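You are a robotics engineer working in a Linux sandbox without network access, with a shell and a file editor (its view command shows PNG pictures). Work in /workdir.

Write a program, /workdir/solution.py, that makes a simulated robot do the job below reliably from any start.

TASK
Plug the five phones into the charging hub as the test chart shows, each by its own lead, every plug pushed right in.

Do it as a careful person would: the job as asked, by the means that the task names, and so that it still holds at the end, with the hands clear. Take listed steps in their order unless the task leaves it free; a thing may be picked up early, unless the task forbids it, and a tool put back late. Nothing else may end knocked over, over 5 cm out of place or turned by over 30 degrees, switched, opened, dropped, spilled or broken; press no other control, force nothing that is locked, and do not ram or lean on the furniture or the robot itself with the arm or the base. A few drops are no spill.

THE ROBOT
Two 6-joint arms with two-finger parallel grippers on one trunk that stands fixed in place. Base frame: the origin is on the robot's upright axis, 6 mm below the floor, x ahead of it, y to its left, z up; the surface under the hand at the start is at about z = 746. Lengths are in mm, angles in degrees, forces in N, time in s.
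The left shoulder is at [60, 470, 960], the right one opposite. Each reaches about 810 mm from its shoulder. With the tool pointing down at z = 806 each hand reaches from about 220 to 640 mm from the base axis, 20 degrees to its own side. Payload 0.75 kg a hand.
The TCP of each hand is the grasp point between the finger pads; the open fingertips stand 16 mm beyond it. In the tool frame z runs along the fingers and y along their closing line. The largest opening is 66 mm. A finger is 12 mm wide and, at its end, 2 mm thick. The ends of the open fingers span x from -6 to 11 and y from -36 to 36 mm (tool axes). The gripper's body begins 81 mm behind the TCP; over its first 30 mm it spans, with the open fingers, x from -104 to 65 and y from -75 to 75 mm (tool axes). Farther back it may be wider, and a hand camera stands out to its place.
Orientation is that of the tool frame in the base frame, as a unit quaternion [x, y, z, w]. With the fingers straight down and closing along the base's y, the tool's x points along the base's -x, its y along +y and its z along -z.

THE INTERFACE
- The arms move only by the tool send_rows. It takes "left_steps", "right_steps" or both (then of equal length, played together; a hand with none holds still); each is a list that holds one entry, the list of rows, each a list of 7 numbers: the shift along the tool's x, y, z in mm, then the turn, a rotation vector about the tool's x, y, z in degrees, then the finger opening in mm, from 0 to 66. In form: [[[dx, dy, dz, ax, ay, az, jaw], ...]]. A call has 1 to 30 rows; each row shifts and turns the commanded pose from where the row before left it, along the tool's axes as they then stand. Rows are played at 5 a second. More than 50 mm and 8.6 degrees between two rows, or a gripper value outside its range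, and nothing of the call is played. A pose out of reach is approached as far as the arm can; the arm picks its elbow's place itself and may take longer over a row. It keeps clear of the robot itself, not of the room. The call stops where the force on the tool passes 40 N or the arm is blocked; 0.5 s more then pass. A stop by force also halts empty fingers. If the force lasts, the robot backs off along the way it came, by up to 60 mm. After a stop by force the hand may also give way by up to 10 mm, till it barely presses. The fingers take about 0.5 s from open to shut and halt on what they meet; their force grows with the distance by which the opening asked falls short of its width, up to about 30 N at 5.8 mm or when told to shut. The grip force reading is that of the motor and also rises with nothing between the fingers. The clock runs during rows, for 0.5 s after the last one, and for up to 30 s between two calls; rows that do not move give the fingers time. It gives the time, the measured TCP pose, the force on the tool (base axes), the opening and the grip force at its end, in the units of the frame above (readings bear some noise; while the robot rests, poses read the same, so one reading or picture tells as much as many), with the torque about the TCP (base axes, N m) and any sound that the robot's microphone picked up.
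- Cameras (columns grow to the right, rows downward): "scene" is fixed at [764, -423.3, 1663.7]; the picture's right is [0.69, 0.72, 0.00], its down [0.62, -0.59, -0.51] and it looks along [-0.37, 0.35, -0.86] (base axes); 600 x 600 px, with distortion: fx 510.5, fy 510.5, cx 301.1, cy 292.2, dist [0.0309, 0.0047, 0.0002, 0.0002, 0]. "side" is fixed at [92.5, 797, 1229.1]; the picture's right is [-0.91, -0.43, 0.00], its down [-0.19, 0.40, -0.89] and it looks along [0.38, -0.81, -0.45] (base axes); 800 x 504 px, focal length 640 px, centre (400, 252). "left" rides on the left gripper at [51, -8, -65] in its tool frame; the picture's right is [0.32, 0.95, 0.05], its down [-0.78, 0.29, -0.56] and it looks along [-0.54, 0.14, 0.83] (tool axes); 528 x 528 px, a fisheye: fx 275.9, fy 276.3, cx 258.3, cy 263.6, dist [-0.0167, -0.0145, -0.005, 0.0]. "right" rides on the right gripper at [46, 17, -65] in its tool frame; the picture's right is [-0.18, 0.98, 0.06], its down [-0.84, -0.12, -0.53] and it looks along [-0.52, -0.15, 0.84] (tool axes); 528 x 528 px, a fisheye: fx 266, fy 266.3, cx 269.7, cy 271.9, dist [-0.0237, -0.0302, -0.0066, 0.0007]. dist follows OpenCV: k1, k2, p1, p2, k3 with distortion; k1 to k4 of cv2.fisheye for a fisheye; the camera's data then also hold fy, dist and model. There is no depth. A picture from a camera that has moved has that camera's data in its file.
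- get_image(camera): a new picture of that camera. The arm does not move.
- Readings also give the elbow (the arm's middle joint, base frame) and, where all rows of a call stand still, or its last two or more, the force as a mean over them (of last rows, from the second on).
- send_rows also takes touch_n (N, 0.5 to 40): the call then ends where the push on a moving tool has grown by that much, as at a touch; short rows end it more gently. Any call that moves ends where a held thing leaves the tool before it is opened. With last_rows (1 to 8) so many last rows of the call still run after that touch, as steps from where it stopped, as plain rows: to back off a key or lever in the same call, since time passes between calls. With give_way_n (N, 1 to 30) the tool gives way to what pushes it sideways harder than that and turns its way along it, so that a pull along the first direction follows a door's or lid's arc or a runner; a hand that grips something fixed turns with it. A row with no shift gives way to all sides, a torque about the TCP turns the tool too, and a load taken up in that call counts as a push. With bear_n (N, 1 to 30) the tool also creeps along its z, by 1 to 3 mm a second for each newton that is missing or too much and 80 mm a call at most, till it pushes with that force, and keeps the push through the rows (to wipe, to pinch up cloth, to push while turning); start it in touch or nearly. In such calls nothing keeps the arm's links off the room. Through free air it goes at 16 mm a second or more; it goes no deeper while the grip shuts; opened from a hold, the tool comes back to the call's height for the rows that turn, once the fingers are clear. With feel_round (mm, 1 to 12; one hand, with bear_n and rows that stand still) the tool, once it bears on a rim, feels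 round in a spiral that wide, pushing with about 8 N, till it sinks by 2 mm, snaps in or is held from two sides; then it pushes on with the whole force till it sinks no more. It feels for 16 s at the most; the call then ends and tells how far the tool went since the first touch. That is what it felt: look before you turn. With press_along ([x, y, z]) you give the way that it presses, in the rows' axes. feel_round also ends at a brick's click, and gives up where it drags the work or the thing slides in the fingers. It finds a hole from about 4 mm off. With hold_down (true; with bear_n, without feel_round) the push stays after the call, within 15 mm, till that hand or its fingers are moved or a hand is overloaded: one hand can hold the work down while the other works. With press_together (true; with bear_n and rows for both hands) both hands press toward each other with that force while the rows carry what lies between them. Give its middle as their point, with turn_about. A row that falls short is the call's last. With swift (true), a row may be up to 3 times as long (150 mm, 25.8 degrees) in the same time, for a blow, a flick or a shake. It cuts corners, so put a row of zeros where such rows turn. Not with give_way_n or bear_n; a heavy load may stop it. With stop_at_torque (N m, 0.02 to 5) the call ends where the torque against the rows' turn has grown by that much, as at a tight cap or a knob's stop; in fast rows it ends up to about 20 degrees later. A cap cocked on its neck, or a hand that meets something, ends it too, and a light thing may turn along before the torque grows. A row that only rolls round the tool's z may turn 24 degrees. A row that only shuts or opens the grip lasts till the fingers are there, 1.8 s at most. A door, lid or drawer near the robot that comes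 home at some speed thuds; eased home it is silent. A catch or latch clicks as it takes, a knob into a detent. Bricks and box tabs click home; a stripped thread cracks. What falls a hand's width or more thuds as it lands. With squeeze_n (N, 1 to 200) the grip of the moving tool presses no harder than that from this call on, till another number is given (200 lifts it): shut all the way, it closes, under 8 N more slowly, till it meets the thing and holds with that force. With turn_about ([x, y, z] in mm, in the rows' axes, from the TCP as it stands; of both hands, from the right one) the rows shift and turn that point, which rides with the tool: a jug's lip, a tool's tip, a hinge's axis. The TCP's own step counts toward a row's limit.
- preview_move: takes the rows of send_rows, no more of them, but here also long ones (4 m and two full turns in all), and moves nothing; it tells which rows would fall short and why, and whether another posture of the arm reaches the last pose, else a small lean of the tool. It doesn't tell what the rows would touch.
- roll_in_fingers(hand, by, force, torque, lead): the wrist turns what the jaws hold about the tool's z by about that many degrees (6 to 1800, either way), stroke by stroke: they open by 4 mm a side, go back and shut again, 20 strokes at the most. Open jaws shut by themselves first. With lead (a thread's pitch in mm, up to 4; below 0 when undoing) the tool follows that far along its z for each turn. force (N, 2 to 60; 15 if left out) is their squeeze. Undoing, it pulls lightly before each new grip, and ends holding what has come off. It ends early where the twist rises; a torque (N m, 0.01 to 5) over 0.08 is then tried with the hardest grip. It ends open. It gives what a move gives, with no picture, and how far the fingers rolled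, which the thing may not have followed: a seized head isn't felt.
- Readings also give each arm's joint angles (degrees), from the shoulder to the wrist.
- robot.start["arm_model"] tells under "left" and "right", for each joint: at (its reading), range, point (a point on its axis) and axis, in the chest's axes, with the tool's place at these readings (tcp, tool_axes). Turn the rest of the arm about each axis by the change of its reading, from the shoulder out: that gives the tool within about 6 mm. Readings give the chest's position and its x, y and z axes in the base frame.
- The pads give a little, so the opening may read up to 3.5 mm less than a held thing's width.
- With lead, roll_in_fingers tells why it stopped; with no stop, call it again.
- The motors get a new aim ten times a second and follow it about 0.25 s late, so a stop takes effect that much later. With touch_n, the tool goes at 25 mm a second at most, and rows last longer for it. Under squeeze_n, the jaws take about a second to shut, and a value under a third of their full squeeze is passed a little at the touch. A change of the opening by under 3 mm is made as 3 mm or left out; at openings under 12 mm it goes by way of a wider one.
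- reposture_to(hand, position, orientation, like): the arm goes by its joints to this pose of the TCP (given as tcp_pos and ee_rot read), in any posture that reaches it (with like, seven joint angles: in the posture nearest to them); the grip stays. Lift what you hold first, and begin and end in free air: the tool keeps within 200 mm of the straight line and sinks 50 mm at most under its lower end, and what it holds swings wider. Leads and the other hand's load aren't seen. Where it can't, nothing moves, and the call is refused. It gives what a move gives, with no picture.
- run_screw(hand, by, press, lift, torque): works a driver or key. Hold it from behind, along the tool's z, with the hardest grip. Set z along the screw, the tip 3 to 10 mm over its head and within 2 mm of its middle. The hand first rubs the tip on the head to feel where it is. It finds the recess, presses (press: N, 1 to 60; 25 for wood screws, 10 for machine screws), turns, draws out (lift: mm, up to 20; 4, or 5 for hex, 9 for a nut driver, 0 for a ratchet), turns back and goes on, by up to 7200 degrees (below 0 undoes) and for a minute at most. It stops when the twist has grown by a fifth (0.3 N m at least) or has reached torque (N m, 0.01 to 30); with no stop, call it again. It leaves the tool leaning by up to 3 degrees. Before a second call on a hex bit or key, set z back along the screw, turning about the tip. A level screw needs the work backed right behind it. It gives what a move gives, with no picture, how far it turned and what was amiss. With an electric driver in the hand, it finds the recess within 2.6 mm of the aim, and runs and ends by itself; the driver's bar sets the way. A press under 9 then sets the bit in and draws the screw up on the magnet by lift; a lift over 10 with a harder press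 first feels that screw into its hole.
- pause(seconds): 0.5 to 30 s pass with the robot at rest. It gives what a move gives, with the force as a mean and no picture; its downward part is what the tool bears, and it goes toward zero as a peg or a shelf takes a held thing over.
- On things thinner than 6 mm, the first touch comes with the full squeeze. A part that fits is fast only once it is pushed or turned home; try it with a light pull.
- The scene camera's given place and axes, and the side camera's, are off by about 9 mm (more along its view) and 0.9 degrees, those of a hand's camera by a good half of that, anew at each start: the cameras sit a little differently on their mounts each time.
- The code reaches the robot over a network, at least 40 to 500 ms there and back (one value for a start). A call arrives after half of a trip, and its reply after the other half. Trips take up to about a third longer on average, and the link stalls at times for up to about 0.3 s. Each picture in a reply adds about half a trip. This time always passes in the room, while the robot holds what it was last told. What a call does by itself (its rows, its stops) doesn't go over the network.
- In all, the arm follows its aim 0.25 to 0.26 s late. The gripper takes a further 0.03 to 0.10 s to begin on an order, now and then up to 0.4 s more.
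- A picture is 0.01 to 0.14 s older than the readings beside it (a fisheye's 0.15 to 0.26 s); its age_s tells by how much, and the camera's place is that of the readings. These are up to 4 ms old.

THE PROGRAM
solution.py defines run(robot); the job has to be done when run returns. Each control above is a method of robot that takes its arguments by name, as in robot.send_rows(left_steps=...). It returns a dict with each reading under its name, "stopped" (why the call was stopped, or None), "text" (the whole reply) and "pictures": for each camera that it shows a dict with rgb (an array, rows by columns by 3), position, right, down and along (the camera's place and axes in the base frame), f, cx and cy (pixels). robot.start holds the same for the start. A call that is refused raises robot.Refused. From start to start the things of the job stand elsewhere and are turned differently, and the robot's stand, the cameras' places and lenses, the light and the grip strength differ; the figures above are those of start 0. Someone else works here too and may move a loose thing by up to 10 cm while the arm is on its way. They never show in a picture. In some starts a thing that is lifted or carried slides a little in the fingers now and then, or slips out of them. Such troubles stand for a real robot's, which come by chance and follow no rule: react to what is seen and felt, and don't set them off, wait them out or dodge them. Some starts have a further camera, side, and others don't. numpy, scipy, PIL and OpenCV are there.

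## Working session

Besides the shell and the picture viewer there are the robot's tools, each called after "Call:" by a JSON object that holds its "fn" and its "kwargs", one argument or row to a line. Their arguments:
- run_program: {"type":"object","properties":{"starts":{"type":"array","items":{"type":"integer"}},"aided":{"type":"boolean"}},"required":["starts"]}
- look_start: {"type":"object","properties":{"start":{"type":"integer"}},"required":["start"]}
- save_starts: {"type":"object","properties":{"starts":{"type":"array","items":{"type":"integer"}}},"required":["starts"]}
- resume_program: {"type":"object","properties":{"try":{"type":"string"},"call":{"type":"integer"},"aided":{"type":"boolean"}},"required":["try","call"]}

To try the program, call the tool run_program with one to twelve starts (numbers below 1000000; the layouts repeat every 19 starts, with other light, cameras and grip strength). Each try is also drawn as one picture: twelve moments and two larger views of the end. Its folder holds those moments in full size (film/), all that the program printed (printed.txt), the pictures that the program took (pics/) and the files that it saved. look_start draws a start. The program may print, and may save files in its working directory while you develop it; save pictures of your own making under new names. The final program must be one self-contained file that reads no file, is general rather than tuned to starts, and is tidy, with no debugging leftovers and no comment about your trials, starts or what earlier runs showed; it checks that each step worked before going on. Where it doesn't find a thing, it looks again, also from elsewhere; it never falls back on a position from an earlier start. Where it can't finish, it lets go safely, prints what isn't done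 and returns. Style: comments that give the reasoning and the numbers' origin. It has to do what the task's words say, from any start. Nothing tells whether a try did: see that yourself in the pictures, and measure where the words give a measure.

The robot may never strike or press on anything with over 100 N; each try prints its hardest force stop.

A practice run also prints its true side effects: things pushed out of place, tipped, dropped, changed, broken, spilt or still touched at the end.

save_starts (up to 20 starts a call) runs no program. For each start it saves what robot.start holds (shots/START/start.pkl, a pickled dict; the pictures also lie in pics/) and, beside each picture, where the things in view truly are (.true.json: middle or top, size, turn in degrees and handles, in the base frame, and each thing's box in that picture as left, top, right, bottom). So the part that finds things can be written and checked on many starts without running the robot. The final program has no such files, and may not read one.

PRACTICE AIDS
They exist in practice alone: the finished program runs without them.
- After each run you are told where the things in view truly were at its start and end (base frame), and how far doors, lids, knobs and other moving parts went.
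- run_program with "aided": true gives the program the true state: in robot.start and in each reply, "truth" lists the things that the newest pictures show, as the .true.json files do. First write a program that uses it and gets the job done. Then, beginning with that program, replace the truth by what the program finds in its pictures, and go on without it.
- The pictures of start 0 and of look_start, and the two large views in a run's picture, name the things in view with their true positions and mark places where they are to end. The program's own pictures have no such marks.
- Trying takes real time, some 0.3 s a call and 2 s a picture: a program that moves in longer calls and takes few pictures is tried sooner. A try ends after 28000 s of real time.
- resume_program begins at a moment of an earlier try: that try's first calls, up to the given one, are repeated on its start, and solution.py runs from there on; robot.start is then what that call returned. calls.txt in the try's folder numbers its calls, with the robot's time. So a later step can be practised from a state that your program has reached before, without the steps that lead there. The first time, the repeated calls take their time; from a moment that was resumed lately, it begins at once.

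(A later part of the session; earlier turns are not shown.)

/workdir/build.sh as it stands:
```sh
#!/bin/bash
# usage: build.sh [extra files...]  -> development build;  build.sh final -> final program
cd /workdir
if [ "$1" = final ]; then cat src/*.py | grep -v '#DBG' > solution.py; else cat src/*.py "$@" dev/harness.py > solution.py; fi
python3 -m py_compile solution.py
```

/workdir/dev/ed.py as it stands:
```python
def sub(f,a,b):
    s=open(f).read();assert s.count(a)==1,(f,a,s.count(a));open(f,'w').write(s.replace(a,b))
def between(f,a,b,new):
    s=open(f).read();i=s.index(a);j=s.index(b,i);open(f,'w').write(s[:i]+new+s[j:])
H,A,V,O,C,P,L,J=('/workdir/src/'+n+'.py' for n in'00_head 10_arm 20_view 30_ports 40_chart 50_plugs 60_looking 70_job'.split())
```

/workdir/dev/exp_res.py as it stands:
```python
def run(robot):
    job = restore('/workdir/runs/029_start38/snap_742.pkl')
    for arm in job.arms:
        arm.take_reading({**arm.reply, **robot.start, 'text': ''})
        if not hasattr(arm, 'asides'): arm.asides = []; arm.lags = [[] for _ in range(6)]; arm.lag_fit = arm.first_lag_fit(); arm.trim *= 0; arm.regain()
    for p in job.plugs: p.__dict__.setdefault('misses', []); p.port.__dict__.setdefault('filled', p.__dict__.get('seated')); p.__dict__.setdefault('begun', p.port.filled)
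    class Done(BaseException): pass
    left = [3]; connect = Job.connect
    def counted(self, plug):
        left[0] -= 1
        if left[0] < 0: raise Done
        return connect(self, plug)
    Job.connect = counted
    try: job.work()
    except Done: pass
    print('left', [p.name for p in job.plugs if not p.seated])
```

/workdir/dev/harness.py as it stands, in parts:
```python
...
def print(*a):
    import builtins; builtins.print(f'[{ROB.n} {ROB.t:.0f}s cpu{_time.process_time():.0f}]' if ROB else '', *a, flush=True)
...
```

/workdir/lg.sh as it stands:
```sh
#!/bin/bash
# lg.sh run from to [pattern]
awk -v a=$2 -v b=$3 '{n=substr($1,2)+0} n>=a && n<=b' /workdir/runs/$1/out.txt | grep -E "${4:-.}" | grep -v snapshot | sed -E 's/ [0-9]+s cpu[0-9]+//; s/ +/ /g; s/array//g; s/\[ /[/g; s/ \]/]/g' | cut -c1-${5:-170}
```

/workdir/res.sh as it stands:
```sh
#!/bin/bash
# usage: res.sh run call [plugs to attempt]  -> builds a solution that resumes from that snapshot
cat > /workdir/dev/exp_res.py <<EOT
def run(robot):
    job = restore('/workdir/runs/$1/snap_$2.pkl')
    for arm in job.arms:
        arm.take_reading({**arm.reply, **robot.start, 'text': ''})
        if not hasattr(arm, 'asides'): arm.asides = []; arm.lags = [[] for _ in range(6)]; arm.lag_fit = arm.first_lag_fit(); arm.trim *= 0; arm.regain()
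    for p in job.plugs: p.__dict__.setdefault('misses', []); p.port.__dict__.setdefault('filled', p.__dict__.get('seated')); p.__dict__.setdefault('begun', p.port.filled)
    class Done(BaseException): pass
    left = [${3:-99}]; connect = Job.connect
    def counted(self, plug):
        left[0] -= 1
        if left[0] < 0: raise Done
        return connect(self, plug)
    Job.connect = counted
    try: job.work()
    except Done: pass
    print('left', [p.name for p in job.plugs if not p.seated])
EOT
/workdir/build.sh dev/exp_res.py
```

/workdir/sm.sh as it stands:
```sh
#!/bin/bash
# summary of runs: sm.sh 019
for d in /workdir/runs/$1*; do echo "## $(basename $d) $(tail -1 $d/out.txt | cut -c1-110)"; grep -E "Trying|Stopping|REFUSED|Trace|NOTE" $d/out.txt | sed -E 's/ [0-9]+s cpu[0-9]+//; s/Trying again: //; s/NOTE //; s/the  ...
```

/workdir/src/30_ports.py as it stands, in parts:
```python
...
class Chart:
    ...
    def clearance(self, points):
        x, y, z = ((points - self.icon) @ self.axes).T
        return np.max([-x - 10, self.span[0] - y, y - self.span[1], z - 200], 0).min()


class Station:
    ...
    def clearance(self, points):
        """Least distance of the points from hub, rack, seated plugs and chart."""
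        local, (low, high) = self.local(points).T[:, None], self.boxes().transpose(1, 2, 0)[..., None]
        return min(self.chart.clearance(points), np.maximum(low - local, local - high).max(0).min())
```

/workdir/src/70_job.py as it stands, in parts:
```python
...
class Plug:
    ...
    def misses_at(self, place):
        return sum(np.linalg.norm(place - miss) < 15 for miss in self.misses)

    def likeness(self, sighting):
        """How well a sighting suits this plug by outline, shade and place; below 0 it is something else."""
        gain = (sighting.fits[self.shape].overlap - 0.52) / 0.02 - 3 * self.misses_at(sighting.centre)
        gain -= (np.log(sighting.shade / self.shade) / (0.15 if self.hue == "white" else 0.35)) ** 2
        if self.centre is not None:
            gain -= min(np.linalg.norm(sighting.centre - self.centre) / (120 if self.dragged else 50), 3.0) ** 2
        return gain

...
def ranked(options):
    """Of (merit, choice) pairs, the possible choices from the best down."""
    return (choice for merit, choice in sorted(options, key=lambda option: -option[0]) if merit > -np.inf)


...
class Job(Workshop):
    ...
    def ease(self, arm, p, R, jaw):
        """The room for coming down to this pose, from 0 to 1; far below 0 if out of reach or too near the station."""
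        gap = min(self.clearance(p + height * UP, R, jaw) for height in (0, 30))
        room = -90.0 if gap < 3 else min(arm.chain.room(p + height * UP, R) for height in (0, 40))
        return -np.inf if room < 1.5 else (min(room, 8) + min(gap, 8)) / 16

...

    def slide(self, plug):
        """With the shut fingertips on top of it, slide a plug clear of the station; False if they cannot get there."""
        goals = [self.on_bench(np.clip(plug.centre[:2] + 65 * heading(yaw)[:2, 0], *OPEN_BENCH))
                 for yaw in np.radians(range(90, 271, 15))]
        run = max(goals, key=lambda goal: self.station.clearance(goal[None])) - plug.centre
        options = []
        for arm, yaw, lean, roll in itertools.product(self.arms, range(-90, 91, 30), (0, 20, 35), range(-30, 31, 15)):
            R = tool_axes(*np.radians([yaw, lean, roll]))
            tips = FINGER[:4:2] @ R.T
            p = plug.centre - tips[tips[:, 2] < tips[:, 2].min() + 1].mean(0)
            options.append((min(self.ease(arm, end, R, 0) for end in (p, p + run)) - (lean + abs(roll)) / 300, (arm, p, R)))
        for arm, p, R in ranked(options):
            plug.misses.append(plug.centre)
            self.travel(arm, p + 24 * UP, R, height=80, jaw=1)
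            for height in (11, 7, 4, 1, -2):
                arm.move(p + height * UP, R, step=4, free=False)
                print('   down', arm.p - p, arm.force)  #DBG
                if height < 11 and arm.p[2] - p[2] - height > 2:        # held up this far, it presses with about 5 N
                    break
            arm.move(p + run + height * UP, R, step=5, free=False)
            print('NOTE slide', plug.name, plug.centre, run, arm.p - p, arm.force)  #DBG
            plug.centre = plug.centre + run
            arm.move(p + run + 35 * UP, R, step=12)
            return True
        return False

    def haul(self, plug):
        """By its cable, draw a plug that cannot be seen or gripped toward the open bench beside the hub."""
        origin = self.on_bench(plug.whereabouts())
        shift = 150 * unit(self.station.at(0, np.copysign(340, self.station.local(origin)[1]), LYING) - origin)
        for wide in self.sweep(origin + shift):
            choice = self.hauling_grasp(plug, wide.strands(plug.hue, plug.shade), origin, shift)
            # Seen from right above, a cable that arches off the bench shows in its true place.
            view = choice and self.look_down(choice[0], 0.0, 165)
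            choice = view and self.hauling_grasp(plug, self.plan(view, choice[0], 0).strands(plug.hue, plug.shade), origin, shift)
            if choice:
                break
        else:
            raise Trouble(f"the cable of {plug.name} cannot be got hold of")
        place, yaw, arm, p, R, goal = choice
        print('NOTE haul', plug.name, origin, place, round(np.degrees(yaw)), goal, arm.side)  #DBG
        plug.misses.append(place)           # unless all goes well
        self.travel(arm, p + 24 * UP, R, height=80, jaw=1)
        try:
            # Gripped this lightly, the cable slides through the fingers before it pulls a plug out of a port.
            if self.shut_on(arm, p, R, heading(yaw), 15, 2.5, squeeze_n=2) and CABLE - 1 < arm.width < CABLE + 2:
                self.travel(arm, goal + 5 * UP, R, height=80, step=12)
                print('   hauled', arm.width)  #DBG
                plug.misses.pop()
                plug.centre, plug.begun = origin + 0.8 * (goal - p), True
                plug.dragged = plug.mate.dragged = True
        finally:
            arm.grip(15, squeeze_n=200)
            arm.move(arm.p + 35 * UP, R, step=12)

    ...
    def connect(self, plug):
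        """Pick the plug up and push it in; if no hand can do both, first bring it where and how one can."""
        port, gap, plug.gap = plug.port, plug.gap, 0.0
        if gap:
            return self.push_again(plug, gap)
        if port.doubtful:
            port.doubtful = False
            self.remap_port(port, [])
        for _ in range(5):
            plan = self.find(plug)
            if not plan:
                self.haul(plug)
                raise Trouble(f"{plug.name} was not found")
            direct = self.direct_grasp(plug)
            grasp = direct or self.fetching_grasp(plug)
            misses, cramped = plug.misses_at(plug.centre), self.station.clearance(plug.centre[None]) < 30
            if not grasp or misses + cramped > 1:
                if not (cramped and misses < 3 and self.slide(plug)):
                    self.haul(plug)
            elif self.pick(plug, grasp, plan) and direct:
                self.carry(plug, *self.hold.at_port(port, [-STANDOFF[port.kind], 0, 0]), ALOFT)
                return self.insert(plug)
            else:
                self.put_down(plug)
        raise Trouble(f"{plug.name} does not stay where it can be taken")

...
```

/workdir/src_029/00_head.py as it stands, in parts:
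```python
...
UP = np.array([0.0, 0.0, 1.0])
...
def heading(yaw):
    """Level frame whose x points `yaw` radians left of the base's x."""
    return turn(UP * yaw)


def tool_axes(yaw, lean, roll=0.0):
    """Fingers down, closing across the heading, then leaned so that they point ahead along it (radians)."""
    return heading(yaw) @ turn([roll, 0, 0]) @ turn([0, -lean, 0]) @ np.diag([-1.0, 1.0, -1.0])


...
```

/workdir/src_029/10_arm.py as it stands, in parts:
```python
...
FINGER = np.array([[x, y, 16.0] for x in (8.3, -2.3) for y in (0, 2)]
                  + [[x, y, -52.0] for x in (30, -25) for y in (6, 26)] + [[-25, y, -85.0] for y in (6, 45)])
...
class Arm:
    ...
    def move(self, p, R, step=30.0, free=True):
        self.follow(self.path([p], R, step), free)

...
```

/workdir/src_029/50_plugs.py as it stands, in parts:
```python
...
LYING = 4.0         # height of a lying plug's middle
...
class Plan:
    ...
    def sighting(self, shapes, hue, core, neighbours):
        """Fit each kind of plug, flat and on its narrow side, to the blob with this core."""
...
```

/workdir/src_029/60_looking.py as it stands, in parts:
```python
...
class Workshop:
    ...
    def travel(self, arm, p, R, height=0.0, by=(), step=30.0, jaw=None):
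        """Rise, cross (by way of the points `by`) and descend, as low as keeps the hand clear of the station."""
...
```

View /workdir/v/a.png

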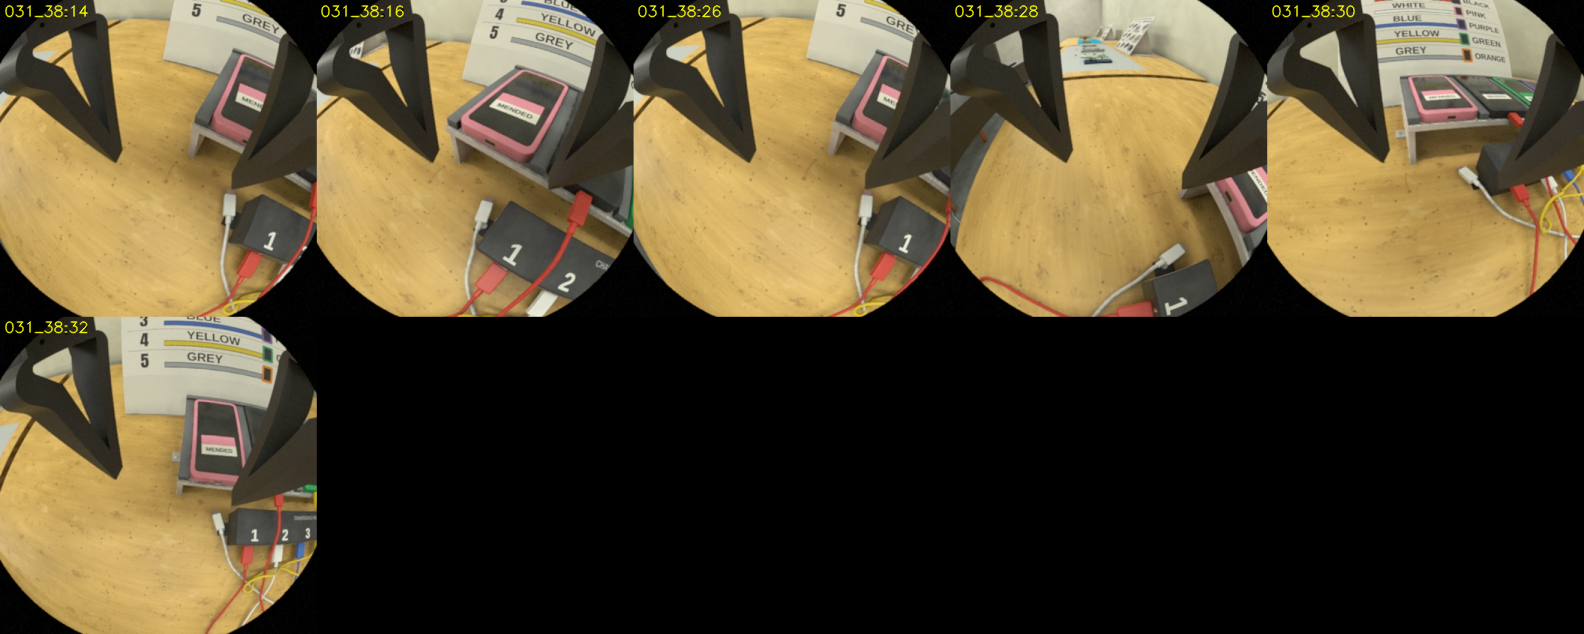

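```bash
cd /workdir/dev; python3 - <<'E'
from ed import *
between(J,"    def slide(self, plug):","    def haul(self, plug):",'''    def nudge(self, plug):
        """With the shut fingertips, push a plug sideways clear of the station; False if they find no room there."""
        way = max(np.outer([1, -1], heading(plug.yaw)[:, 1]),
                  key=lambda way: self.station.clearance((plug.centre + 20 * way)[None]))
        behind, run, options = plug.centre - (plug.shape.width / 2 + 2.5) * way, 45 * way, []
        for arm, yaw, lean, roll in itertools.product(self.arms, range(-90, 91, 15), (0, 20, 35), range(-30, 31, 15)):
            R = tool_axes(*np.radians([yaw, lean, roll]))
            tips = FINGER[:4:2] @ R.T
            p = behind - np.r_[tips.mean(0)[:2], tips[:, 2].min() + LYING - 1]
            options.append((min(self.ease(arm, end, R, 0) for end in (p, p + run)) - lean / 300, (arm, p, R)))
        for arm, p, R in ranked(options):
            plug.misses.append(plug.centre)
            self.travel(arm, p + 24 * UP, R, height=80, jaw=1)
            arm.move(p, R, step=4, free=False)
            print('   down', arm.p - p, arm.force, R[:, 2])  #DBG
            arm.move(p + run, R, step=5, free=False)
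            print('NOTE nudge', plug.name, plug.centre, run, arm.p - p, arm.force)  #DBG
            arm.move(p + run + 35 * UP, R, step=12)
            return True
        return False

''')
sub(J,"misses < 3 and self.slide(plug)","misses < 3 and self.nudge(plug)")
E
cd ..; ./res.sh 029_start38 742 1
```

```text
(no output)
```

Call:
{"fn": "resume_program", "kwargs": {
  "try": "029_start38",
  "call": 742
}}

```text
start 38: the program ran to its end; ended at 1877 s after 61 calls; force stops 0; side effects: none; picture: runs/032_start38/film.png
truly, at the start (base frame, mm): red test lead middle [470.0, 300.0, 749.0]; wide red plug middle [592.0, 390.0, 750.0], turned -76.0 degrees; slim red plug middle [546.0, 339.0, 750.0], turned -24.0 degrees; white test lead middle [299.0, 282.0, 751.0]; wide white plug middle [405.0, 209.0, 750.0], turned -137.0 degrees; slim white plug middle [379.0, 200.0, 750.0], turned -152.0 degrees; blue test lead middle [403.0, -213.0, 749.0]; wide blue plug middle [539.0, -276.0, 750.0], turned -122.0 degrees; slim blue plug middle [429.0, -325.0, 750.0], turned -165.0 degrees; yellow test lead middle [343.0, 326.0, 749.0]; wide yellow plug middle [398.0, 385.0, 750.0], turned -91.0 degrees; slim yellow plug middle [464.0, 407.0, 750.0], turned -70.0 degrees; grey test lead middle [608.0, -371.0, 748.0]; wide grey plug middle [648.0, -277.0, 750.0], turned -62.0 degrees; slim grey plug middle [724.0, -282.0, 750.0], turned -41.0 degrees; pink phone middle [553.0, 121.0, 813.0], turned -84.0 degrees
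truly, at the end (base frame, mm): red test lead middle [338.0, 17.0, 767.0]; wide red plug middle [414.0, 47.0, 769.0], turned -85.0 degrees; slim red plug middle [483.0, 32.0, 812.0], turned -84.0 degrees; white test lead middle [354.0, 28.0, 766.0]; wide white plug middle [420.0, -4.0, 769.0], turned -85.0 degrees; slim white plug middle [474.0, 113.0, 812.0], turned -84.0 degrees; blue test lead middle [364.0, -143.0, 762.0]; wide blue plug middle [425.0, -55.0, 769.0], turned -84.0 degrees; slim blue plug middle [499.0, -129.0, 812.0], turned -84.0 degrees; yellow test lead middle [400.0, -32.0, 776.0]; wide yellow plug middle [430.0, -106.0, 769.0], turned -85.0 degrees; slim yellow plug middle [491.0, -48.0, 812.0], turned -84.0 degrees; grey test lead middle [373.0, -240.0, 768.0]; wide grey plug middle [436.0, -157.0, 769.0], turned -83.0 degrees; slim grey plug middle [508.0, -209.0, 812.0], turned -84.0 degrees; pink phone middle [554.0, 121.0, 813.0], turned -84.0 degrees
```

```bash
cd /workdir; ./lg.sh $(ls runs | tail -1) 0 300 'NOTE|Trying|pick|shut|====|haul|left|down|spot True|Error' 130 | head -30
```

```text
[0] ===== the slim white plug
[2] spot True [(0.6, 0.63, 1.04, 456.0, 92.0, 25)]
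[4] spot True [(0.61, 0.63, 1.04, 457.0, 93.0, 22)]
[6] down [1.02 -1.96 7.51] [-6.4 6.3 10.] [0.34 -0.24 -0.91]
[7] NOTE nudge the slim white plug [456.6 92.79 751.76] [-16.86 41.72 0.] [-17.41 39.96 1.94] [1.7 -4.2 -1.3]
[11] spot True [(0.71, 0.83, 1.09, 430.0, 136.0, 45)]
[13] spot True [(0.76, 0.82, 1.06, 430.0, 133.0, 47)]
[15] pick left gaps 6.0 6.0 hue [0.92 1.] z [0.33 -0. -0.95] q [51. 44. 78. -25. 61. 109.]
[19] shut [0.56 2.2 -0.64] 10.8
[38] ===== check
[61] left []
```

```bash
cd /workdir/dev; python3 - <<'E'
from ed import *
sub(J,"- 3 * self.misses_at(sighting.centre)","- 2 * self.misses_at(sighting.centre)")
E
cd ..; ./build.sh; cp -r src src_033
```

```text
(no output)
```

Call:
{"fn": "run_program", "kwargs": {
  "starts": [44,45,46,47,48,49,50,51,52,53,54,57]
}}

```text
start 44: the program ran to its end; ended at 1099 s after 549 calls; force stops 0; side effects: none; picture: runs/033_start44/film.png
truly, at the start (base frame, mm): red test lead middle [490.0, 285.0, 751.0]; wide red plug middle [620.0, 304.0, 752.0], turned -83.0 degrees; slim red plug middle [606.0, 231.0, 751.0], turned -105.0 degrees; white test lead middle [432.0, 259.0, 750.0]; wide white plug middle [550.0, 179.0, 752.0], turned -165.0 degrees; slim white plug middle [463.0, 172.0, 751.0], turned -80.0 degrees; blue test lead middle [440.0, -311.0, 752.0]; wide blue plug middle [522.0, -330.0, 752.0], turned -151.0 degrees; slim blue plug middle [569.0, -346.0, 751.0], turned -147.0 degrees; yellow test lead middle [647.0, 413.0, 750.0]; wide yellow plug middle [756.0, 394.0, 752.0], turned -142.0 degrees; slim yellow plug middle [737.0, 290.0, 751.0], turned -130.0 degrees; grey test lead middle [427.0, -479.0, 750.0]; wide grey plug middle [509.0, -446.0, 752.0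], turned -96.0 degrees; slim grey plug middle [580.0, -477.0, 751.0], turned -77.0 degrees; purple phone middle [569.0, -169.0, 815.0], turned -94.0 degrees
truly, at the end (base frame, mm): red test lead middle [374.0, 65.0, 772.0]; wide red plug middle [435.0, 32.0, 772.0], turned -95.0 degrees; slim red plug middle [500.0, 1.0, 815.0], turned -95.0 degrees; white test lead middle [370.0, 75.0, 772.0]; wide white plug middle [431.0, -22.0, 772.0], turned -95.0 degrees; slim white plug middle [506.0, 83.0, 815.0], turned -93.0 degrees; blue test lead middle [364.0, -133.0, 767.0]; wide blue plug middle [427.0, -76.0, 772.0], turned -94.0 degrees; slim blue plug middle [488.0, -163.0, 815.0], turned -95.0 degrees; yellow test lead middle [353.0, -83.0, 771.0]; wide yellow plug middle [424.0, -130.0, 772.0], turned -94.0 degrees; slim yellow plug middle [494.0, -82.0, 815.0], turned -93.0 degrees; grey test lead middle [336.0, -234.0, 771.0]; wide grey plug middle [420.0, -185.0, 772.0], turned -94.0 degrees; slim grey plug middle [481.0, -245.0, 816.0], turned -94.0 degrees; orange phone middle [563.0, -251.0, 815.0], turned -94.0 degrees

start 45: the program ran to its end; ended at 875 s after 431 calls; force stops 0; side effects: none; picture: runs/033_start45/film.png
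truly, at the start (base frame, mm): red test lead middle [337.0, 349.0, 735.0]; wide red plug middle [421.0, 450.0, 738.0], turned -57.0 degrees; slim red plug middle [443.0, 414.0, 737.0], turned -57.0 degrees; white test lead middle [403.0, 443.0, 737.0]; wide white plug middle [523.0, 405.0, 738.0], turned -117.0 degrees; slim white plug middle [503.0, 368.0, 737.0], turned -117.0 degrees; blue test lead middle [369.0, -238.0, 735.0]; wide blue plug middle [398.0, -129.0, 738.0], turned -49.0 degrees; slim blue plug middle [472.0, -139.0, 737.0], turned -27.0 degrees; yellow test lead middle [432.0, 526.0, 735.0]; wide yellow plug middle [551.0, 482.0, 738.0], turned -102.0 degrees; slim yellow plug middle [540.0, 465.0, 737.0], turned -120.0 degrees; grey test lead middle [571.0, -255.0, 735.0]; slim grey plug middle [653.0, -337.0, 737.0], turned -92.0 degrees; purple phone middle [574.0, -1.0, 802.0], turned -86.0 degrees; green phone middle [569.0, 83.0, 802.0], turned -86.0 degrees
truly, at the end (base frame, mm): red test lead middle [337.0, 194.0, 773.0]; wide red plug middle [413.0, 185.0, 759.0], turned -87.0 degrees; slim red plug middle [481.0, 162.0, 802.0], turned -86.0 degrees; white test lead middle [343.0, 200.0, 759.0]; wide white plug middle [417.0, 130.0, 758.0], turned -86.0 degrees; slim white plug middle [475.0, 246.0, 802.0], turned -86.0 degrees; blue test lead middle [346.0, -6.0, 756.0]; wide blue plug middle [420.0, 73.0, 758.0], turned -85.0 degrees; slim blue plug middle [492.0, -6.0, 802.0], turned -86.0 degrees; yellow test lead middle [346.0, 54.0, 758.0]; wide yellow plug middle [424.0, 18.0, 759.0], turned -87.0 degrees; slim yellow plug middle [486.0, 78.0, 802.0], turned -86.0 degrees; grey test lead middle [359.0, -115.0, 757.0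]; wide grey plug middle [427.0, -38.0, 758.0], turned -87.0 degrees; slim grey plug middle [497.0, -91.0, 802.0], turned -85.0 degrees; pink phone middle [558.0, 252.0, 802.0], turned -86.0 degrees

start 46: the program ran to its end; ended at 1183 s after 508 calls; force stops 0; side effects: none; picture: runs/033_start46/film.png
truly, at the start (base frame, mm): red test lead middle [509.0, 164.0, 746.0]; wide red plug middle [599.0, 205.0, 748.0], turned -68.0 degrees; slim red plug middle [661.0, 129.0, 747.0], turned -82.0 degrees; white test lead middle [286.0, 65.0, 745.0]; wide white plug middle [386.0, 168.0, 748.0], turned -38.0 degrees; slim white plug middle [398.0, 67.0, 747.0], turned -42.0 degrees; blue test lead middle [330.0, -425.0, 747.0]; wide blue plug middle [426.0, -398.0, 748.0], turned -132.0 degrees; slim blue plug middle [471.0, -436.0, 748.0], turned -101.0 degrees; yellow test lead middle [454.0, 262.0, 747.0]; wide yellow plug middle [596.0, 317.0, 748.0], turned -80.0 degrees; slim yellow plug middle [543.0, 235.0, 748.0], turned -37.0 degrees; grey test lead middle [422.0, -527.0, 746.0]; wide grey plug middle [554.0, -494.0, 748.0], turned -83.0 degrees; slim grey plug middle [542.0, -548.0, 747.0], turned -88.0 degrees; pink phone middle [595.0, -14.0, 814.0], turned -97.0 degrees
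truly, at the end (base frame, mm): red test lead middle [378.0, -14.0, 769.0]; wide red plug middle [440.0, -56.0, 769.0], turned -97.0 degrees; slim red plug middle [501.0, -89.0, 814.0], turned -99.0 degrees; white test lead middle [375.0, -18.0, 769.0]; wide white plug middle [433.0, -112.0, 769.0], turned -97.0 degrees; slim white plug middle [511.0, -5.0, 814.0], turned -96.0 degrees; blue test lead middle [352.0, -256.0, 762.0]; wide blue plug middle [427.0, -168.0, 769.0], turned -96.0 degrees; slim blue plug middle [480.0, -260.0, 814.0], turned -99.0 degrees; yellow test lead middle [348.0, -182.0, 768.0]; wide yellow plug middle [420.0, -223.0, 769.0], turned -97.0 degrees; slim yellow plug middle [491.0, -175.0, 814.0], turned -97.0 degrees; grey test lead middle [329.0, -340.0, 768.0]; wide grey plug middle [414.0, -278.0, 768.0], turned -96.0 degrees; slim grey plug middle [471.0, -345.0, 814.0], turned -97.0 degrees; orange phone middle [555.0, -355.0, 814.0], turned -97.0 degrees

start 47: the program ran to its end; ended at 951 s after 431 calls; force stops 0; side effects: none; picture: runs/033_start47/film.png
truly, at the start (base frame, mm): red test lead middle [295.0, 427.0, 740.0]; wide red plug middle [414.0, 368.0, 742.0], turned -134.0 degrees; slim red plug middle [380.0, 340.0, 741.0], turned -134.0 degrees; white test lead middle [409.0, 228.0, 740.0]; wide white plug middle [518.0, 271.0, 742.0], turned -101.0 degrees; slim white plug middle [545.0, 220.0, 741.0], turned -81.0 degrees; blue test lead middle [339.0, -173.0, 740.0]; wide blue plug middle [398.0, -262.0, 742.0], turned -117.0 degrees; slim blue plug middle [439.0, -257.0, 741.0], turned -139.0 degrees; yellow test lead middle [606.0, 363.0, 740.0]; wide yellow plug middle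 [700.0, 270.0, 742.0], turned -165.0 degrees; slim yellow plug middle [598.0, 223.0, 741.0], turned -171.0 degrees; grey test lead middle [467.0, -401.0, 740.0]; wide grey plug middle [593.0, -340.0, 742.0], turned -84.0 degrees; slim grey plug middle [585.0, -430.0, 741.0], turned -63.0 degrees; pink phone middle [579.0, 121.0, 804.0], turned -89.0 degrees
truly, at the end (base frame, mm): red test lead middle [367.0, -1.0, 763.0]; wide red plug middle [432.0, 64.0, 761.0], turned -90.0 degrees; slim red plug middle [500.0, 39.0, 803.0], turned -89.0 degrees; white test lead middle [367.0, 98.0, 761.0]; wide white plug middle [433.0, 11.0, 761.0], turned -90.0 degrees; slim white plug middle [499.0, 120.0, 803.0], turned -90.0 degrees; blue test lead middle [419.0, -35.0, 756.0]; wide blue plug middle [433.0, -43.0, 761.0], turned -89.0 degrees; slim blue plug middle [502.0, -122.0, 803.0], turned -90.0 degrees; yellow test lead middle [371.0, -30.0, 761.0]; wide yellow plug middle [434.0, -96.0, 761.0], turned -90.0 degrees; slim yellow plug middle [501.0, -42.0, 803.0], turned -88.0 degrees; grey test lead middle [362.0, -218.0, 759.0]; wide grey plug middle [435.0, -149.0, 761.0], turned -89.0 degrees; slim grey plug middle [503.0, -204.0, 803.0], turned -88.0 degrees; orange phone middle [583.0, -202.0, 804.0], turned -89.0 degrees

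start 48: the program ran to its end; ended at 1595 s after 810 calls; force stops 0; side effects: none; picture: runs/033_start48/film.png
truly, at the start (base frame, mm): red test lead middle [511.0, 338.0, 740.0]; wide red plug middle [599.0, 396.0, 743.0], turned -66.0 degrees; slim red plug middle [659.0, 350.0, 742.0], turned -66.0 degrees; white test lead middle [319.0, 300.0, 742.0]; wide white plug middle [390.0, 254.0, 743.0], turned -92.0 degrees; slim white plug middle [417.0, 207.0, 742.0], turned -142.0 degrees; blue test lead middle [365.0, -265.0, 741.0]; wide blue plug middle [470.0, -191.0, 743.0], turned -64.0 degrees; slim blue plug middle [487.0, -230.0, 742.0], turned -65.0 degrees; yellow test lead middle [286.0, 574.0, 740.0]; wide yellow plug middle [390.0, 551.0, 743.0], turned -152.0 degrees; slim yellow plug middle [363.0, 454.0, 742.0], turned -172.0 degrees; grey test lead middle [427.0, -307.0, 741.0]; wide grey plug middle [555.0, -313.0, 743.0], turned -102.0 degrees; slim grey plug middle [545.0, -354.0, 742.0], turned -102.0 degrees; pink phone middle [585.0, 233.0, 806.0], turned -85.0 degrees
truly, at the end (base frame, mm): red test lead middle [376.0, 192.0, 762.0]; wide red plug middle [442.0, 165.0, 763.0], turned -86.0 degrees; slim red plug middle [511.0, 143.0, 806.0], turned -87.0 degrees; white test lead middle [372.0, 186.0, 762.0]; wide white plug middle [447.0, 109.0, 763.0], turned -85.0 degrees; slim white plug middle [504.0, 225.0, 806.0], turned -86.0 degrees; blue test lead middle [358.0, 0.0, 749.0]; wide blue plug middle [452.0, 53.0, 763.0], turned -85.0 degrees; slim blue plug middle [324.0, 65.0, 745.0], turned 134.0 degrees; yellow test lead middle [393.0, -13.0, 758.0]; wide yellow plug middle [457.0,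 -2.0, 763.0], turned -86.0 degrees; slim yellow plug middle [519.0, 59.0, 806.0], turned -85.0 degrees; grey test lead middle [415.0, -84.0, 764.0]; wide grey plug middle [463.0, -58.0, 764.0], turned -85.0 degrees; slim grey plug middle [535.0, -107.0, 806.0], turned -85.0 degrees; pink phone middle [586.0, 232.0, 806.0], turned -85.0 degrees

start 49: the program ran to its end; ended at 966 s after 483 calls; force stops 0; side effects: none; picture: runs/033_start49/film.png
truly, at the start (base frame, mm): red test lead middle [549.0, 294.0, 750.0]; wide red plug middle [675.0, 304.0, 752.0], turned -56.0 degrees; slim red plug middle [665.0, 264.0, 751.0], turned -119.0 degrees; white test lead middle [353.0, 296.0, 750.0]; wide white plug middle [489.0, 337.0, 752.0], turned -93.0 degrees; slim white plug middle [460.0, 207.0, 751.0], turned -112.0 degrees; blue test lead middle [334.0, -150.0, 752.0]; wide blue plug middle [470.0, -176.0, 753.0], turned -104.0 degrees; slim blue plug middle [429.0, -177.0, 751.0], turned -58.0 degrees; yellow test lead middle [361.0, 464.0, 750.0]; wide yellow plug middle [435.0, 541.0, 752.0], turned -85.0 degrees; slim yellow plug middle [512.0, 457.0, 751.0], turned -109.0 degrees; grey test lead middle [502.0, -253.0, 750.0]; wide grey plug middle [598.0, -227.0, 752.0], turned -122.0 degrees; slim grey plug middle [640.0, -304.0, 751.0], turned -117.0 degrees; purple phone middle [582.0, -58.0, 818.0], turned -88.0 degrees
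truly, at the end (base frame, mm): red test lead middle [358.0, 157.0, 772.0]; wide red plug middle [427.0, 137.0, 772.0], turned -92.0 degrees; slim red plug middle [493.0, 112.0, 817.0], turned -89.0 degrees; white test lead middle [357.0, 169.0, 773.0]; wide white plug middle [429.0, 80.0, 772.0], turned -90.0 degrees; slim white plug middle [491.0, 198.0, 817.0], turned -88.0 degrees; blue test lead middle [412.0, 30.0, 768.0]; wide blue plug middle [431.0, 24.0, 772.0], turned -88.0 degrees; slim blue plug middle [497.0, -60.0, 818.0], turned -88.0 degrees; yellow test lead middle [368.0, -41.0, 768.0]; wide yellow plug middle [432.0, -31.0, 773.0], turned -90.0 degrees; slim yellow plug middle [495.0, 26.0, 817.0], turned -88.0 degrees; grey test lead middle [368.0, -173.0, 773.0]; wide grey plug middle [434.0, -88.0, 772.0], turned -88.0 degrees; slim grey plug middle [500.0, -146.0, 819.0], turned -88.0 degrees; pink phone middle [575.0, 200.0, 818.0], turned -88.0 degrees

start 50: the program ran to its end; ended at 955 s after 456 calls; force stops 0; side effects: none; picture: runs/033_start50/film.png
truly, at the start (base frame, mm): red test lead middle [564.0, 362.0, 736.0]; wide red plug middle [665.0, 351.0, 738.0], turned -151.0 degrees; slim red plug middle [677.0, 292.0, 737.0], turned -135.0 degrees; white test lead middle [506.0, 247.0, 736.0]; wide white plug middle [661.0, 231.0, 738.0], turned -111.0 degrees; slim white plug middle [576.0, 209.0, 737.0], turned -63.0 degrees; blue test lead middle [283.0, -116.0, 735.0]; wide blue plug middle [418.0, -132.0, 738.0], turned -101.0 degrees; slim blue plug middle [347.0, -219.0, 737.0], turned -171.0 degrees; yellow test lead middle [349.0, 421.0, 735.0]; wide yellow plug middle [494.0, 485.0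, 738.0], turned -74.0 degrees; slim yellow plug middle [445.0, 363.0, 737.0], turned -74.0 degrees; grey test lead middle [434.0, -406.0, 736.0]; wide grey plug middle [524.0, -343.0, 738.0], turned -66.0 degrees; slim grey plug middle [572.0, -368.0, 737.0], turned -68.0 degrees; purple phone middle [590.0, -139.0, 804.0], turned -95.0 degrees
truly, at the end (base frame, mm): red test lead middle [382.0, 34.0, 752.0]; wide red plug middle [458.0, 71.0, 758.0], turned -96.0 degrees; slim red plug middle [521.0, 39.0, 804.0], turned -95.0 degrees; white test lead middle [391.0, 111.0, 760.0]; wide white plug middle [454.0, 15.0, 758.0], turned -96.0 degrees; slim white plug middle [528.0, 125.0, 803.0], turned -95.0 degrees; blue test lead middle [364.0, -115.0, 757.0]; wide blue plug middle [449.0, -41.0, 758.0], turned -95.0 degrees; slim blue plug middle [506.0, -132.0, 804.0], turned -95.0 degrees; yellow test lead middle [372.0, -55.0, 758.0]; wide yellow plug middle [444.0, -96.0, 759.0], turned -95.0 degrees; slim yellow plug middle [513.0, -46.0, 803.0], turned -95.0 degrees; grey test lead middle [354.0, -208.0, 757.0]; wide grey plug middle [439.0, -152.0, 758.0], turned -95.0 degrees; slim grey plug middle [498.0, -217.0, 804.0], turned -95.0 degrees; orange phone middle [583.0, -225.0, 804.0], turned -95.0 degrees

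start 51: the program ran to its end; ended at 1062 s after 495 calls; force stops 0; side effects: none; picture: runs/033_start51/film.png
truly, at the start (base frame, mm): red test lead middle [297.0, 490.0, 749.0]; wide red plug middle [416.0, 449.0, 751.0], turned -114.0 degrees; slim red plug middle [399.0, 410.0, 750.0], turned -116.0 degrees; white test lead middle [403.0, 362.0, 749.0]; wide white plug middle [526.0, 382.0, 751.0], turned -118.0 degrees; slim white plug middle [526.0, 334.0, 750.0], turned -91.0 degrees; blue test lead middle [472.0, -190.0, 749.0]; wide blue plug middle [573.0, -174.0, 751.0], turned -133.0 degrees; slim blue plug middle [607.0, -230.0, 750.0], turned -109.0 degrees; yellow test lead middle [427.0, 466.0, 749.0]; wide yellow plug middle [535.0, 463.0, 751.0], turned -72.0 degrees; slim yellow plug middle [549.0, 423.0, 750.0], turned -72.0 degrees; grey test lead middle [369.0, -300.0, 749.0]; wide grey plug middle [484.0, -300.0, 751.0], turned -138.0 degrees; slim grey plug middle [485.0, -376.0, 750.0], turned -117.0 degrees; purple phone middle [527.0, -6.0, 817.0], turned -86.0 degrees
truly, at the end (base frame, mm): red test lead middle [299.0, 117.0, 772.0]; wide red plug middle [369.0, 174.0, 770.0], turned -87.0 degrees; slim red plug middle [431.0, 160.0, 817.0], turned -86.0 degrees; white test lead middle [296.0, 202.0, 772.0]; wide white plug middle [372.0, 122.0, 769.0], turned -86.0 degrees; slim white plug middle [426.0, 246.0, 816.0], turned -86.0 degrees; blue test lead middle [305.0, -22.0, 770.0]; wide blue plug middle [375.0, 71.0, 769.0], turned -86.0 degrees; slim blue plug middle [442.0, -12.0, 817.0], turned -85.0 degrees; yellow test lead middle [320.0, 105.0, 771.0]; wide yellow plug middle [378.0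, 19.0, 769.0], turned -87.0 degrees; slim yellow plug middle [437.0, 75.0, 817.0], turned -86.0 degrees; grey test lead middle [312.0, -118.0, 770.0]; wide grey plug middle [382.0, -33.0, 769.0], turned -86.0 degrees; slim grey plug middle [448.0, -97.0, 816.0], turned -86.0 degrees; pink phone middle [511.0, 252.0, 817.0], turned -86.0 degrees

start 52: the program ran to its end; ended at 1843 s after 853 calls; force stops 0; side effects: none; picture: runs/033_start52/film.png
truly, at the start (base frame, mm): red test lead middle [353.0, 317.0, 733.0]; wide red plug middle [485.0, 335.0, 734.0], turned -64.0 degrees; slim red plug middle [445.0, 349.0, 734.0], turned -124.0 degrees; white test lead middle [331.0, 202.0, 732.0]; wide white plug middle [459.0, 213.0, 734.0], turned -106.0 degrees; slim white plug middle [435.0, 116.0, 734.0], turned -132.0 degrees; blue test lead middle [346.0, -319.0, 732.0]; wide blue plug middle [502.0, -343.0, 734.0], turned -109.0 degrees; slim blue plug middle [405.0, -332.0, 734.0], turned -53.0 degrees; yellow test lead middle [484.0, 253.0, 733.0]; wide yellow plug middle [640.0, 281.0, 734.0], turned -84.0 degrees; slim yellow plug middle [554.0, 250.0, 734.0], turned -61.0 degrees; grey test lead middle [341.0, -475.0, 733.0]; wide grey plug middle [437.0, -387.0, 734.0], turned -40.0 degrees; slim grey plug middle [451.0, -441.0, 734.0], turned -71.0 degrees; purple phone middle [547.0, -138.0, 798.0], turned -91.0 degrees
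truly, at the end (base frame, mm): red test lead middle [356.0, -35.0, 756.0]; wide red plug middle [405.0, 49.0, 753.0], turned -89.0 degrees; slim red plug middle [468.0, 31.0, 798.0], turned -91.0 degrees; white test lead middle [342.0, 91.0, 748.0]; wide white plug middle [404.0, -1.0, 753.0], turned -92.0 degrees; slim white plug middle [470.0, 114.0, 798.0], turned -90.0 degrees; blue test lead middle [340.0, -125.0, 756.0]; wide blue plug middle [404.0, -52.0, 753.0], turned -91.0 degrees; slim blue plug middle [465.0, -137.0, 798.0], turned -91.0 degrees; yellow test lead middle [342.0, -184.0, 766.0]; wide yellow plug middle [386.0, -345.0, 738.0], turned 84.0 degrees; slim yellow plug middle [467.0, -53.0, 798.0], turned 89.0 degrees; grey test lead middle [331.0, -163.0, 756.0]; wide grey plug middle [402.0, -153.0, 753.0], turned -91.0 degrees; slim grey plug middle [464.0, -219.0, 798.0], turned -93.0 degrees; orange phone middle [546.0, -221.0, 798.0], turned -91.0 degrees

start 53: the program ran to its end; ended at 952 s after 467 calls; force stops 0; side effects: none; picture: runs/033_start53/film.png
truly, at the start (base frame, mm): red test lead middle [443.0, 334.0, 737.0]; wide red plug middle [569.0, 313.0, 739.0], turned -109.0 degrees; slim red plug middle [554.0, 273.0, 738.0], turned -109.0 degrees; white test lead middle [377.0, 287.0, 738.0]; wide white plug middle [438.0, 223.0, 739.0], turned -146.0 degrees; slim white plug middle [499.0, 214.0, 738.0], turned -134.0 degrees; blue test lead middle [360.0, -279.0, 737.0]; wide blue plug middle [480.0, -246.0, 739.0], turned -77.0 degrees; slim blue plug middle [490.0, -286.0, 738.0], turned -77.0 degrees; yellow test lead middle [357.0, 426.0, 737.0]; wide yellow plug middle [483.0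, 438.0, 739.0], turned -100.0 degrees; slim yellow plug middle [482.0, 402.0, 738.0], turned -98.0 degrees; grey test lead middle [307.0, -481.0, 736.0]; wide grey plug middle [442.0, -406.0, 739.0], turned -77.0 degrees; slim grey plug middle [402.0, -524.0, 738.0], turned -39.0 degrees; green phone middle [556.0, -59.0, 800.0], turned -86.0 degrees
truly, at the end (base frame, mm): red test lead middle [368.0, 87.0, 765.0]; wide red plug middle [401.0, 38.0, 758.0], turned -86.0 degrees; slim red plug middle [471.0, 16.0, 800.0], turned -87.0 degrees; white test lead middle [337.0, 71.0, 753.0]; wide white plug middle [405.0, -16.0, 758.0], turned -86.0 degrees; slim white plug middle [466.0, 96.0, 800.0], turned -86.0 degrees; blue test lead middle [338.0, -150.0, 756.0]; wide blue plug middle [409.0, -70.0, 758.0], turned -85.0 degrees; slim blue plug middle [482.0, -145.0, 800.0], turned -86.0 degrees; yellow test lead middle [338.0, -87.0, 757.0]; wide yellow plug middle [412.0, -123.0, 759.0], turned -86.0 degrees; slim yellow plug middle [477.0, -65.0, 800.0], turned -86.0 degrees; grey test lead middle [345.0, -242.0, 757.0]; wide grey plug middle [415.0, -177.0, 758.0], turned -85.0 degrees; slim grey plug middle [488.0, -225.0, 800.0], turned -86.0 degrees; orange phone middle [567.0, -220.0, 800.0], turned -86.0 degrees

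start 54: the program ran to its end; ended at 874 s after 442 calls; force stops 0; side effects: none; picture: runs/033_start54/film.png
truly, at the start (base frame, mm): red test lead middle [336.0, 198.0, 750.0]; wide red plug middle [469.0, 235.0, 752.0], turned -89.0 degrees; slim red plug middle [452.0, 180.0, 751.0], turned -76.0 degrees; white test lead middle [419.0, 274.0, 751.0]; wide white plug middle [518.0, 246.0, 752.0], turned -107.0 degrees; slim white plug middle [535.0, 196.0, 751.0], turned -106.0 degrees; blue test lead middle [282.0, -165.0, 750.0]; wide blue plug middle [419.0, -252.0, 752.0], turned -122.0 degrees; slim blue plug middle [291.0, -239.0, 751.0], turned -101.0 degrees; yellow test lead middle [578.0, 326.0, 750.0]; wide yellow plug middle [646.0, 213.0, 752.0], turned -166.0 degrees; slim yellow plug middle [618.0, 221.0, 751.0], turned -125.0 degrees; grey test lead middle [297.0, -317.0, 750.0]; wide grey plug middle [392.0, -334.0, 752.0], turned -56.0 degrees; slim grey plug middle [424.0, -329.0, 751.0], turned -125.0 degrees; pink phone middle [543.0, 77.0, 815.0], turned -96.0 degrees
truly, at the end (base frame, mm): red test lead middle [312.0, -9.0, 773.0]; wide red plug middle [391.0, 35.0, 771.0], turned -96.0 degrees; slim red plug middle [454.0, 4.0, 814.0], turned -95.0 degrees; white test lead middle [331.0, 78.0, 771.0]; wide white plug middle [386.0, -18.0, 770.0], turned -97.0 degrees; slim white plug middle [464.0, 86.0, 814.0], turned -96.0 degrees; blue test lead middle [295.0, -137.0, 770.0]; wide blue plug middle [381.0, -71.0, 771.0], turned -96.0 degrees; slim blue plug middle [439.0, -159.0, 814.0], turned -96.0 degrees; yellow test lead middle [308.0, -68.0, 770.0]; wide yellow plug middle [376.0,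 -123.0, 771.0], turned -96.0 degrees; slim yellow plug middle [447.0, -77.0, 814.0], turned -96.0 degrees; grey test lead middle [290.0, -242.0, 770.0]; wide grey plug middle [370.0, -176.0, 771.0], turned -96.0 degrees; slim grey plug middle [431.0, -240.0, 814.0], turned -96.0 degrees; orange phone middle [511.0, -248.0, 815.0], turned -96.0 degrees

start 57: the program ran to its end; ended at 218 s after 117 calls; force stops 0; side effects: none; picture: runs/033_start57/film.png
truly, at the start (base frame, mm): red test lead middle [470.0, 300.0, 749.0]; wide red plug middle [592.0, 390.0, 750.0], turned -76.0 degrees; slim red plug middle [546.0, 339.0, 750.0], turned -24.0 degrees; white test lead middle [299.0, 282.0, 751.0]; wide white plug middle [404.0, 209.0, 750.0], turned -137.0 degrees; slim white plug middle [379.0, 200.0, 750.0], turned -152.0 degrees; blue test lead middle [403.0, -213.0, 749.0]; wide blue plug middle [539.0, -276.0, 750.0], turned -122.0 degrees; slim blue plug middle [429.0, -325.0, 750.0], turned -165.0 degrees; yellow test lead middle [343.0, 326.0, 749.0]; wide yellow plug middle [398.0, 385.0, 750.0], turned -91.0 degrees; slim yellow plug middle [464.0, 407.0, 750.0], turned -70.0 degrees; grey test lead middle [608.0, -371.0, 748.0]; pink phone middle [553.0, 121.0, 813.0], turned -84.0 degrees; black phone middle [562.0, 40.0, 813.0], turned -84.0 degrees; green phone middle [570.0, -40.0, 813.0], turned -84.0 degrees
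truly, at the end (base frame, mm): red test lead middle [470.0, 300.0, 749.0]; wide red plug middle [592.0, 390.0, 750.0], turned -76.0 degrees; slim red plug middle [546.0, 339.0, 750.0], turned -24.0 degrees; white test lead middle [299.0, 282.0, 751.0]; wide white plug middle [404.0, 209.0, 750.0], turned -137.0 degrees; slim white plug middle [379.0, 200.0, 750.0], turned -152.0 degrees; blue test lead middle [403.0, -213.0, 749.0]; wide blue plug middle [539.0, -276.0, 750.0], turned -122.0 degrees; slim blue plug middle [429.0, -325.0, 750.0], turned -165.0 degrees; yellow test lead middle [343.0, 326.0, 749.0]; wide yellow plug middle [398.0, 385.0, 750.0], turned -91.0 degrees; slim yellow plug middle [464.0, 407.0, 750.0], turned -70.0 degrees; grey test lead middle [608.0, -371.0, 748.0]; orange phone middle [587.0, -201.0, 813.0], turned -84.0 degrees; pink phone middle [553.0, 121.0, 813.0], turned -84.0 degrees
```

```bash
cd /workdir; ./sm.sh 033 40 | grep -v "put down" | cut -c1-100
```

```text
## 033_start44 [549 1099s cpu86] All five phones are plugged in as the chart shows.
[225] missed slim yellow [0.06 0. ] [1.7 2.34 0.1 ]
[392] missed wide red [-0.27 0. ] [0.74 2.16 -3.49]
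[402] missed wide red [-0.27 0.9 ] [1.87 2.14 -2.73]
[414] missed wide red [-0.27 -0.9 ] [2.04 1.92 -4.53]
[430] missed wide red [0.93 0. ] [2.37 3.04 -4.32]
[440] missed wide red [-1.47 0. ] [2.39 -3.6 -3.7 ]
[454] missed wide red [-0.27 2. ] [3.23 -0.59 1.24]
## 033_start45 [431 875s cpu69] All five phones are plugged in as the chart shows.
[189] blocked [3.01 1.77 8.62] [-8.8 0.2 14.6]
[191] slim yellow is hemmed in.
## 033_start46 [508 1183s cpu90] All five phones are plugged in as the chart shows.
[421] missed slim red [-0.72 0. ] [0.8 1.44 -0.18]
[463] missed wide red [0.77 0. ] [-0.28 -2.73 -2.87]
## 033_start47 [431 951s cpu73] All five phones are plugged in as the chart shows.
## 033_start48 [810 1595s cpu106] Not plugged in: the slim blue plug.
[150] slim blue cannot be made out between fingers.
[188] slim blue cannot be made out between fingers.
[223] missed slim blue [-1.35 0. ] [13.73 -1.64 -1.63]
[228] slim blue has shifted in fingers.
[325] slim blue does not stay where it can be taken.
[403] missed slim white [-0.91 0. ] [0.27 -2.89 -2.05]
[413] missed slim white [-0.91 0.9 ] [1.38 -2.84 -0.94]
[438] left hand has no clear way to [499. 241].
[443] left hand has no clear way to [497. 240].
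[448] left hand has no clear way to [497. 241].
[457] haul wide white [496.54 240.85 742.98] [415.74 187.63 742.98] 30 [
[513] missed wide grey [-1.35 0. ] [1.28 -0.37 -1.42]
[543] slim grey cannot be made out between fingers.
[562] slim grey cannot be made out between fingers.
[618] missed slim red [-0.73 0. ] [1.61 -2.29 -1.94]
[628] missed slim red [-0.73 0.9 ] [1.34 -2.71 -0.64]
[638] missed slim red [-0.73 -0.9 ] [1.37 -3.27 -2.02]
[768] right arm was stopped (out of reach).
[788] right arm was stopped (out of reach).
## 033_start49 [483 966s cpu74] All five phones are plugged in as the chart shows.
[222] missed wide yellow [1.39 0. ] [4.14 1.32 0.06]
[323] haul slim red [666.66 268.22 753.27] [527.25 317.48 753.27] 0 [391
## 033_start50 [456 955s cpu77] All five phones are plugged in as the chart shows.
## 033_start51 [495 1062s cpu76] All five phones are plugged in as the chart shows.
[377] blocked [3.25 1.51 6.13] [-11.8 4. 22.7]
[379] wide red is hemmed in.
[387] blocked [2.46 1.13 6.07] [-8.9 3.3 20.7]
[389] wide red is hemmed in.
[422] haul wide red [422.25 373.17 751.24] [390.99 352.53 751.24] 30 [29
[436] haul wide red [423.29 371.46 751.24] [346.99 318.53 751.24] 30 [29
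## 033_start52 [853 1843s cpu136] Not plugged in: the wide yellow plug.
[281] blocked [-0.26 -0.29 7.32] [-8. 4. 10.4]
[283] slim yellow is hemmed in.
[293] blocked [-0.54 -4.06 7. ] [-6.8 2.1 9.5]
[295] slim yellow is hemmed in.
[316] missed wide red [0.53 0. ] [1.28 -2.57 -0.7 ]
[328] missed wide red [0.53 0.9 ] [1.64 -2.73 -0.3 ]
[481] wide yellow does not stay where it can be taken.
[556] REFUSED reposture_to it found no way there; nothing moved
[556] right arm was stopped (out of reach).
[558] REFUSED reposture_to it found no way there; nothing moved
[561] right arm was stopped (out of reach).
[604] right arm was stopped (out of reach).
[609] right arm was stopped (out of reach).
[657] right arm was stopped (out of reach).
[666] right arm was stopped (out of reach).
[680] right arm was stopped (out of reach).
[686] right arm was stopped (out of reach).
[743] right arm was stopped (out of reach).
[748] right arm was stopped (out of reach).
[755] right arm was stopped (out of reach).
[762] haul slim yellow [269.62 -83.78 735.55] [268.51 -221.97 735.55] 30
[779] haul slim yellow [269.42 -87.62 735.55] [329.51 -316.97 735.55] 75
[793] haul slim yellow [269.33 -87.76 735.55] [306.51 -351.97 735.55] 0 
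## 033_start53 [467 952s cpu77] All five phones are plugged in as the chart shows.
[129] missed wide blue [-0.6 0. ] [1.13 1.87 -1.55]
## 033_start54 [442 874s cpu83] All five phones are plugged in as the chart shows.
## 033_start57 [117 218s cpu14] Not plugged in: any lead.
[116] Stopping: chart could not be read.
```

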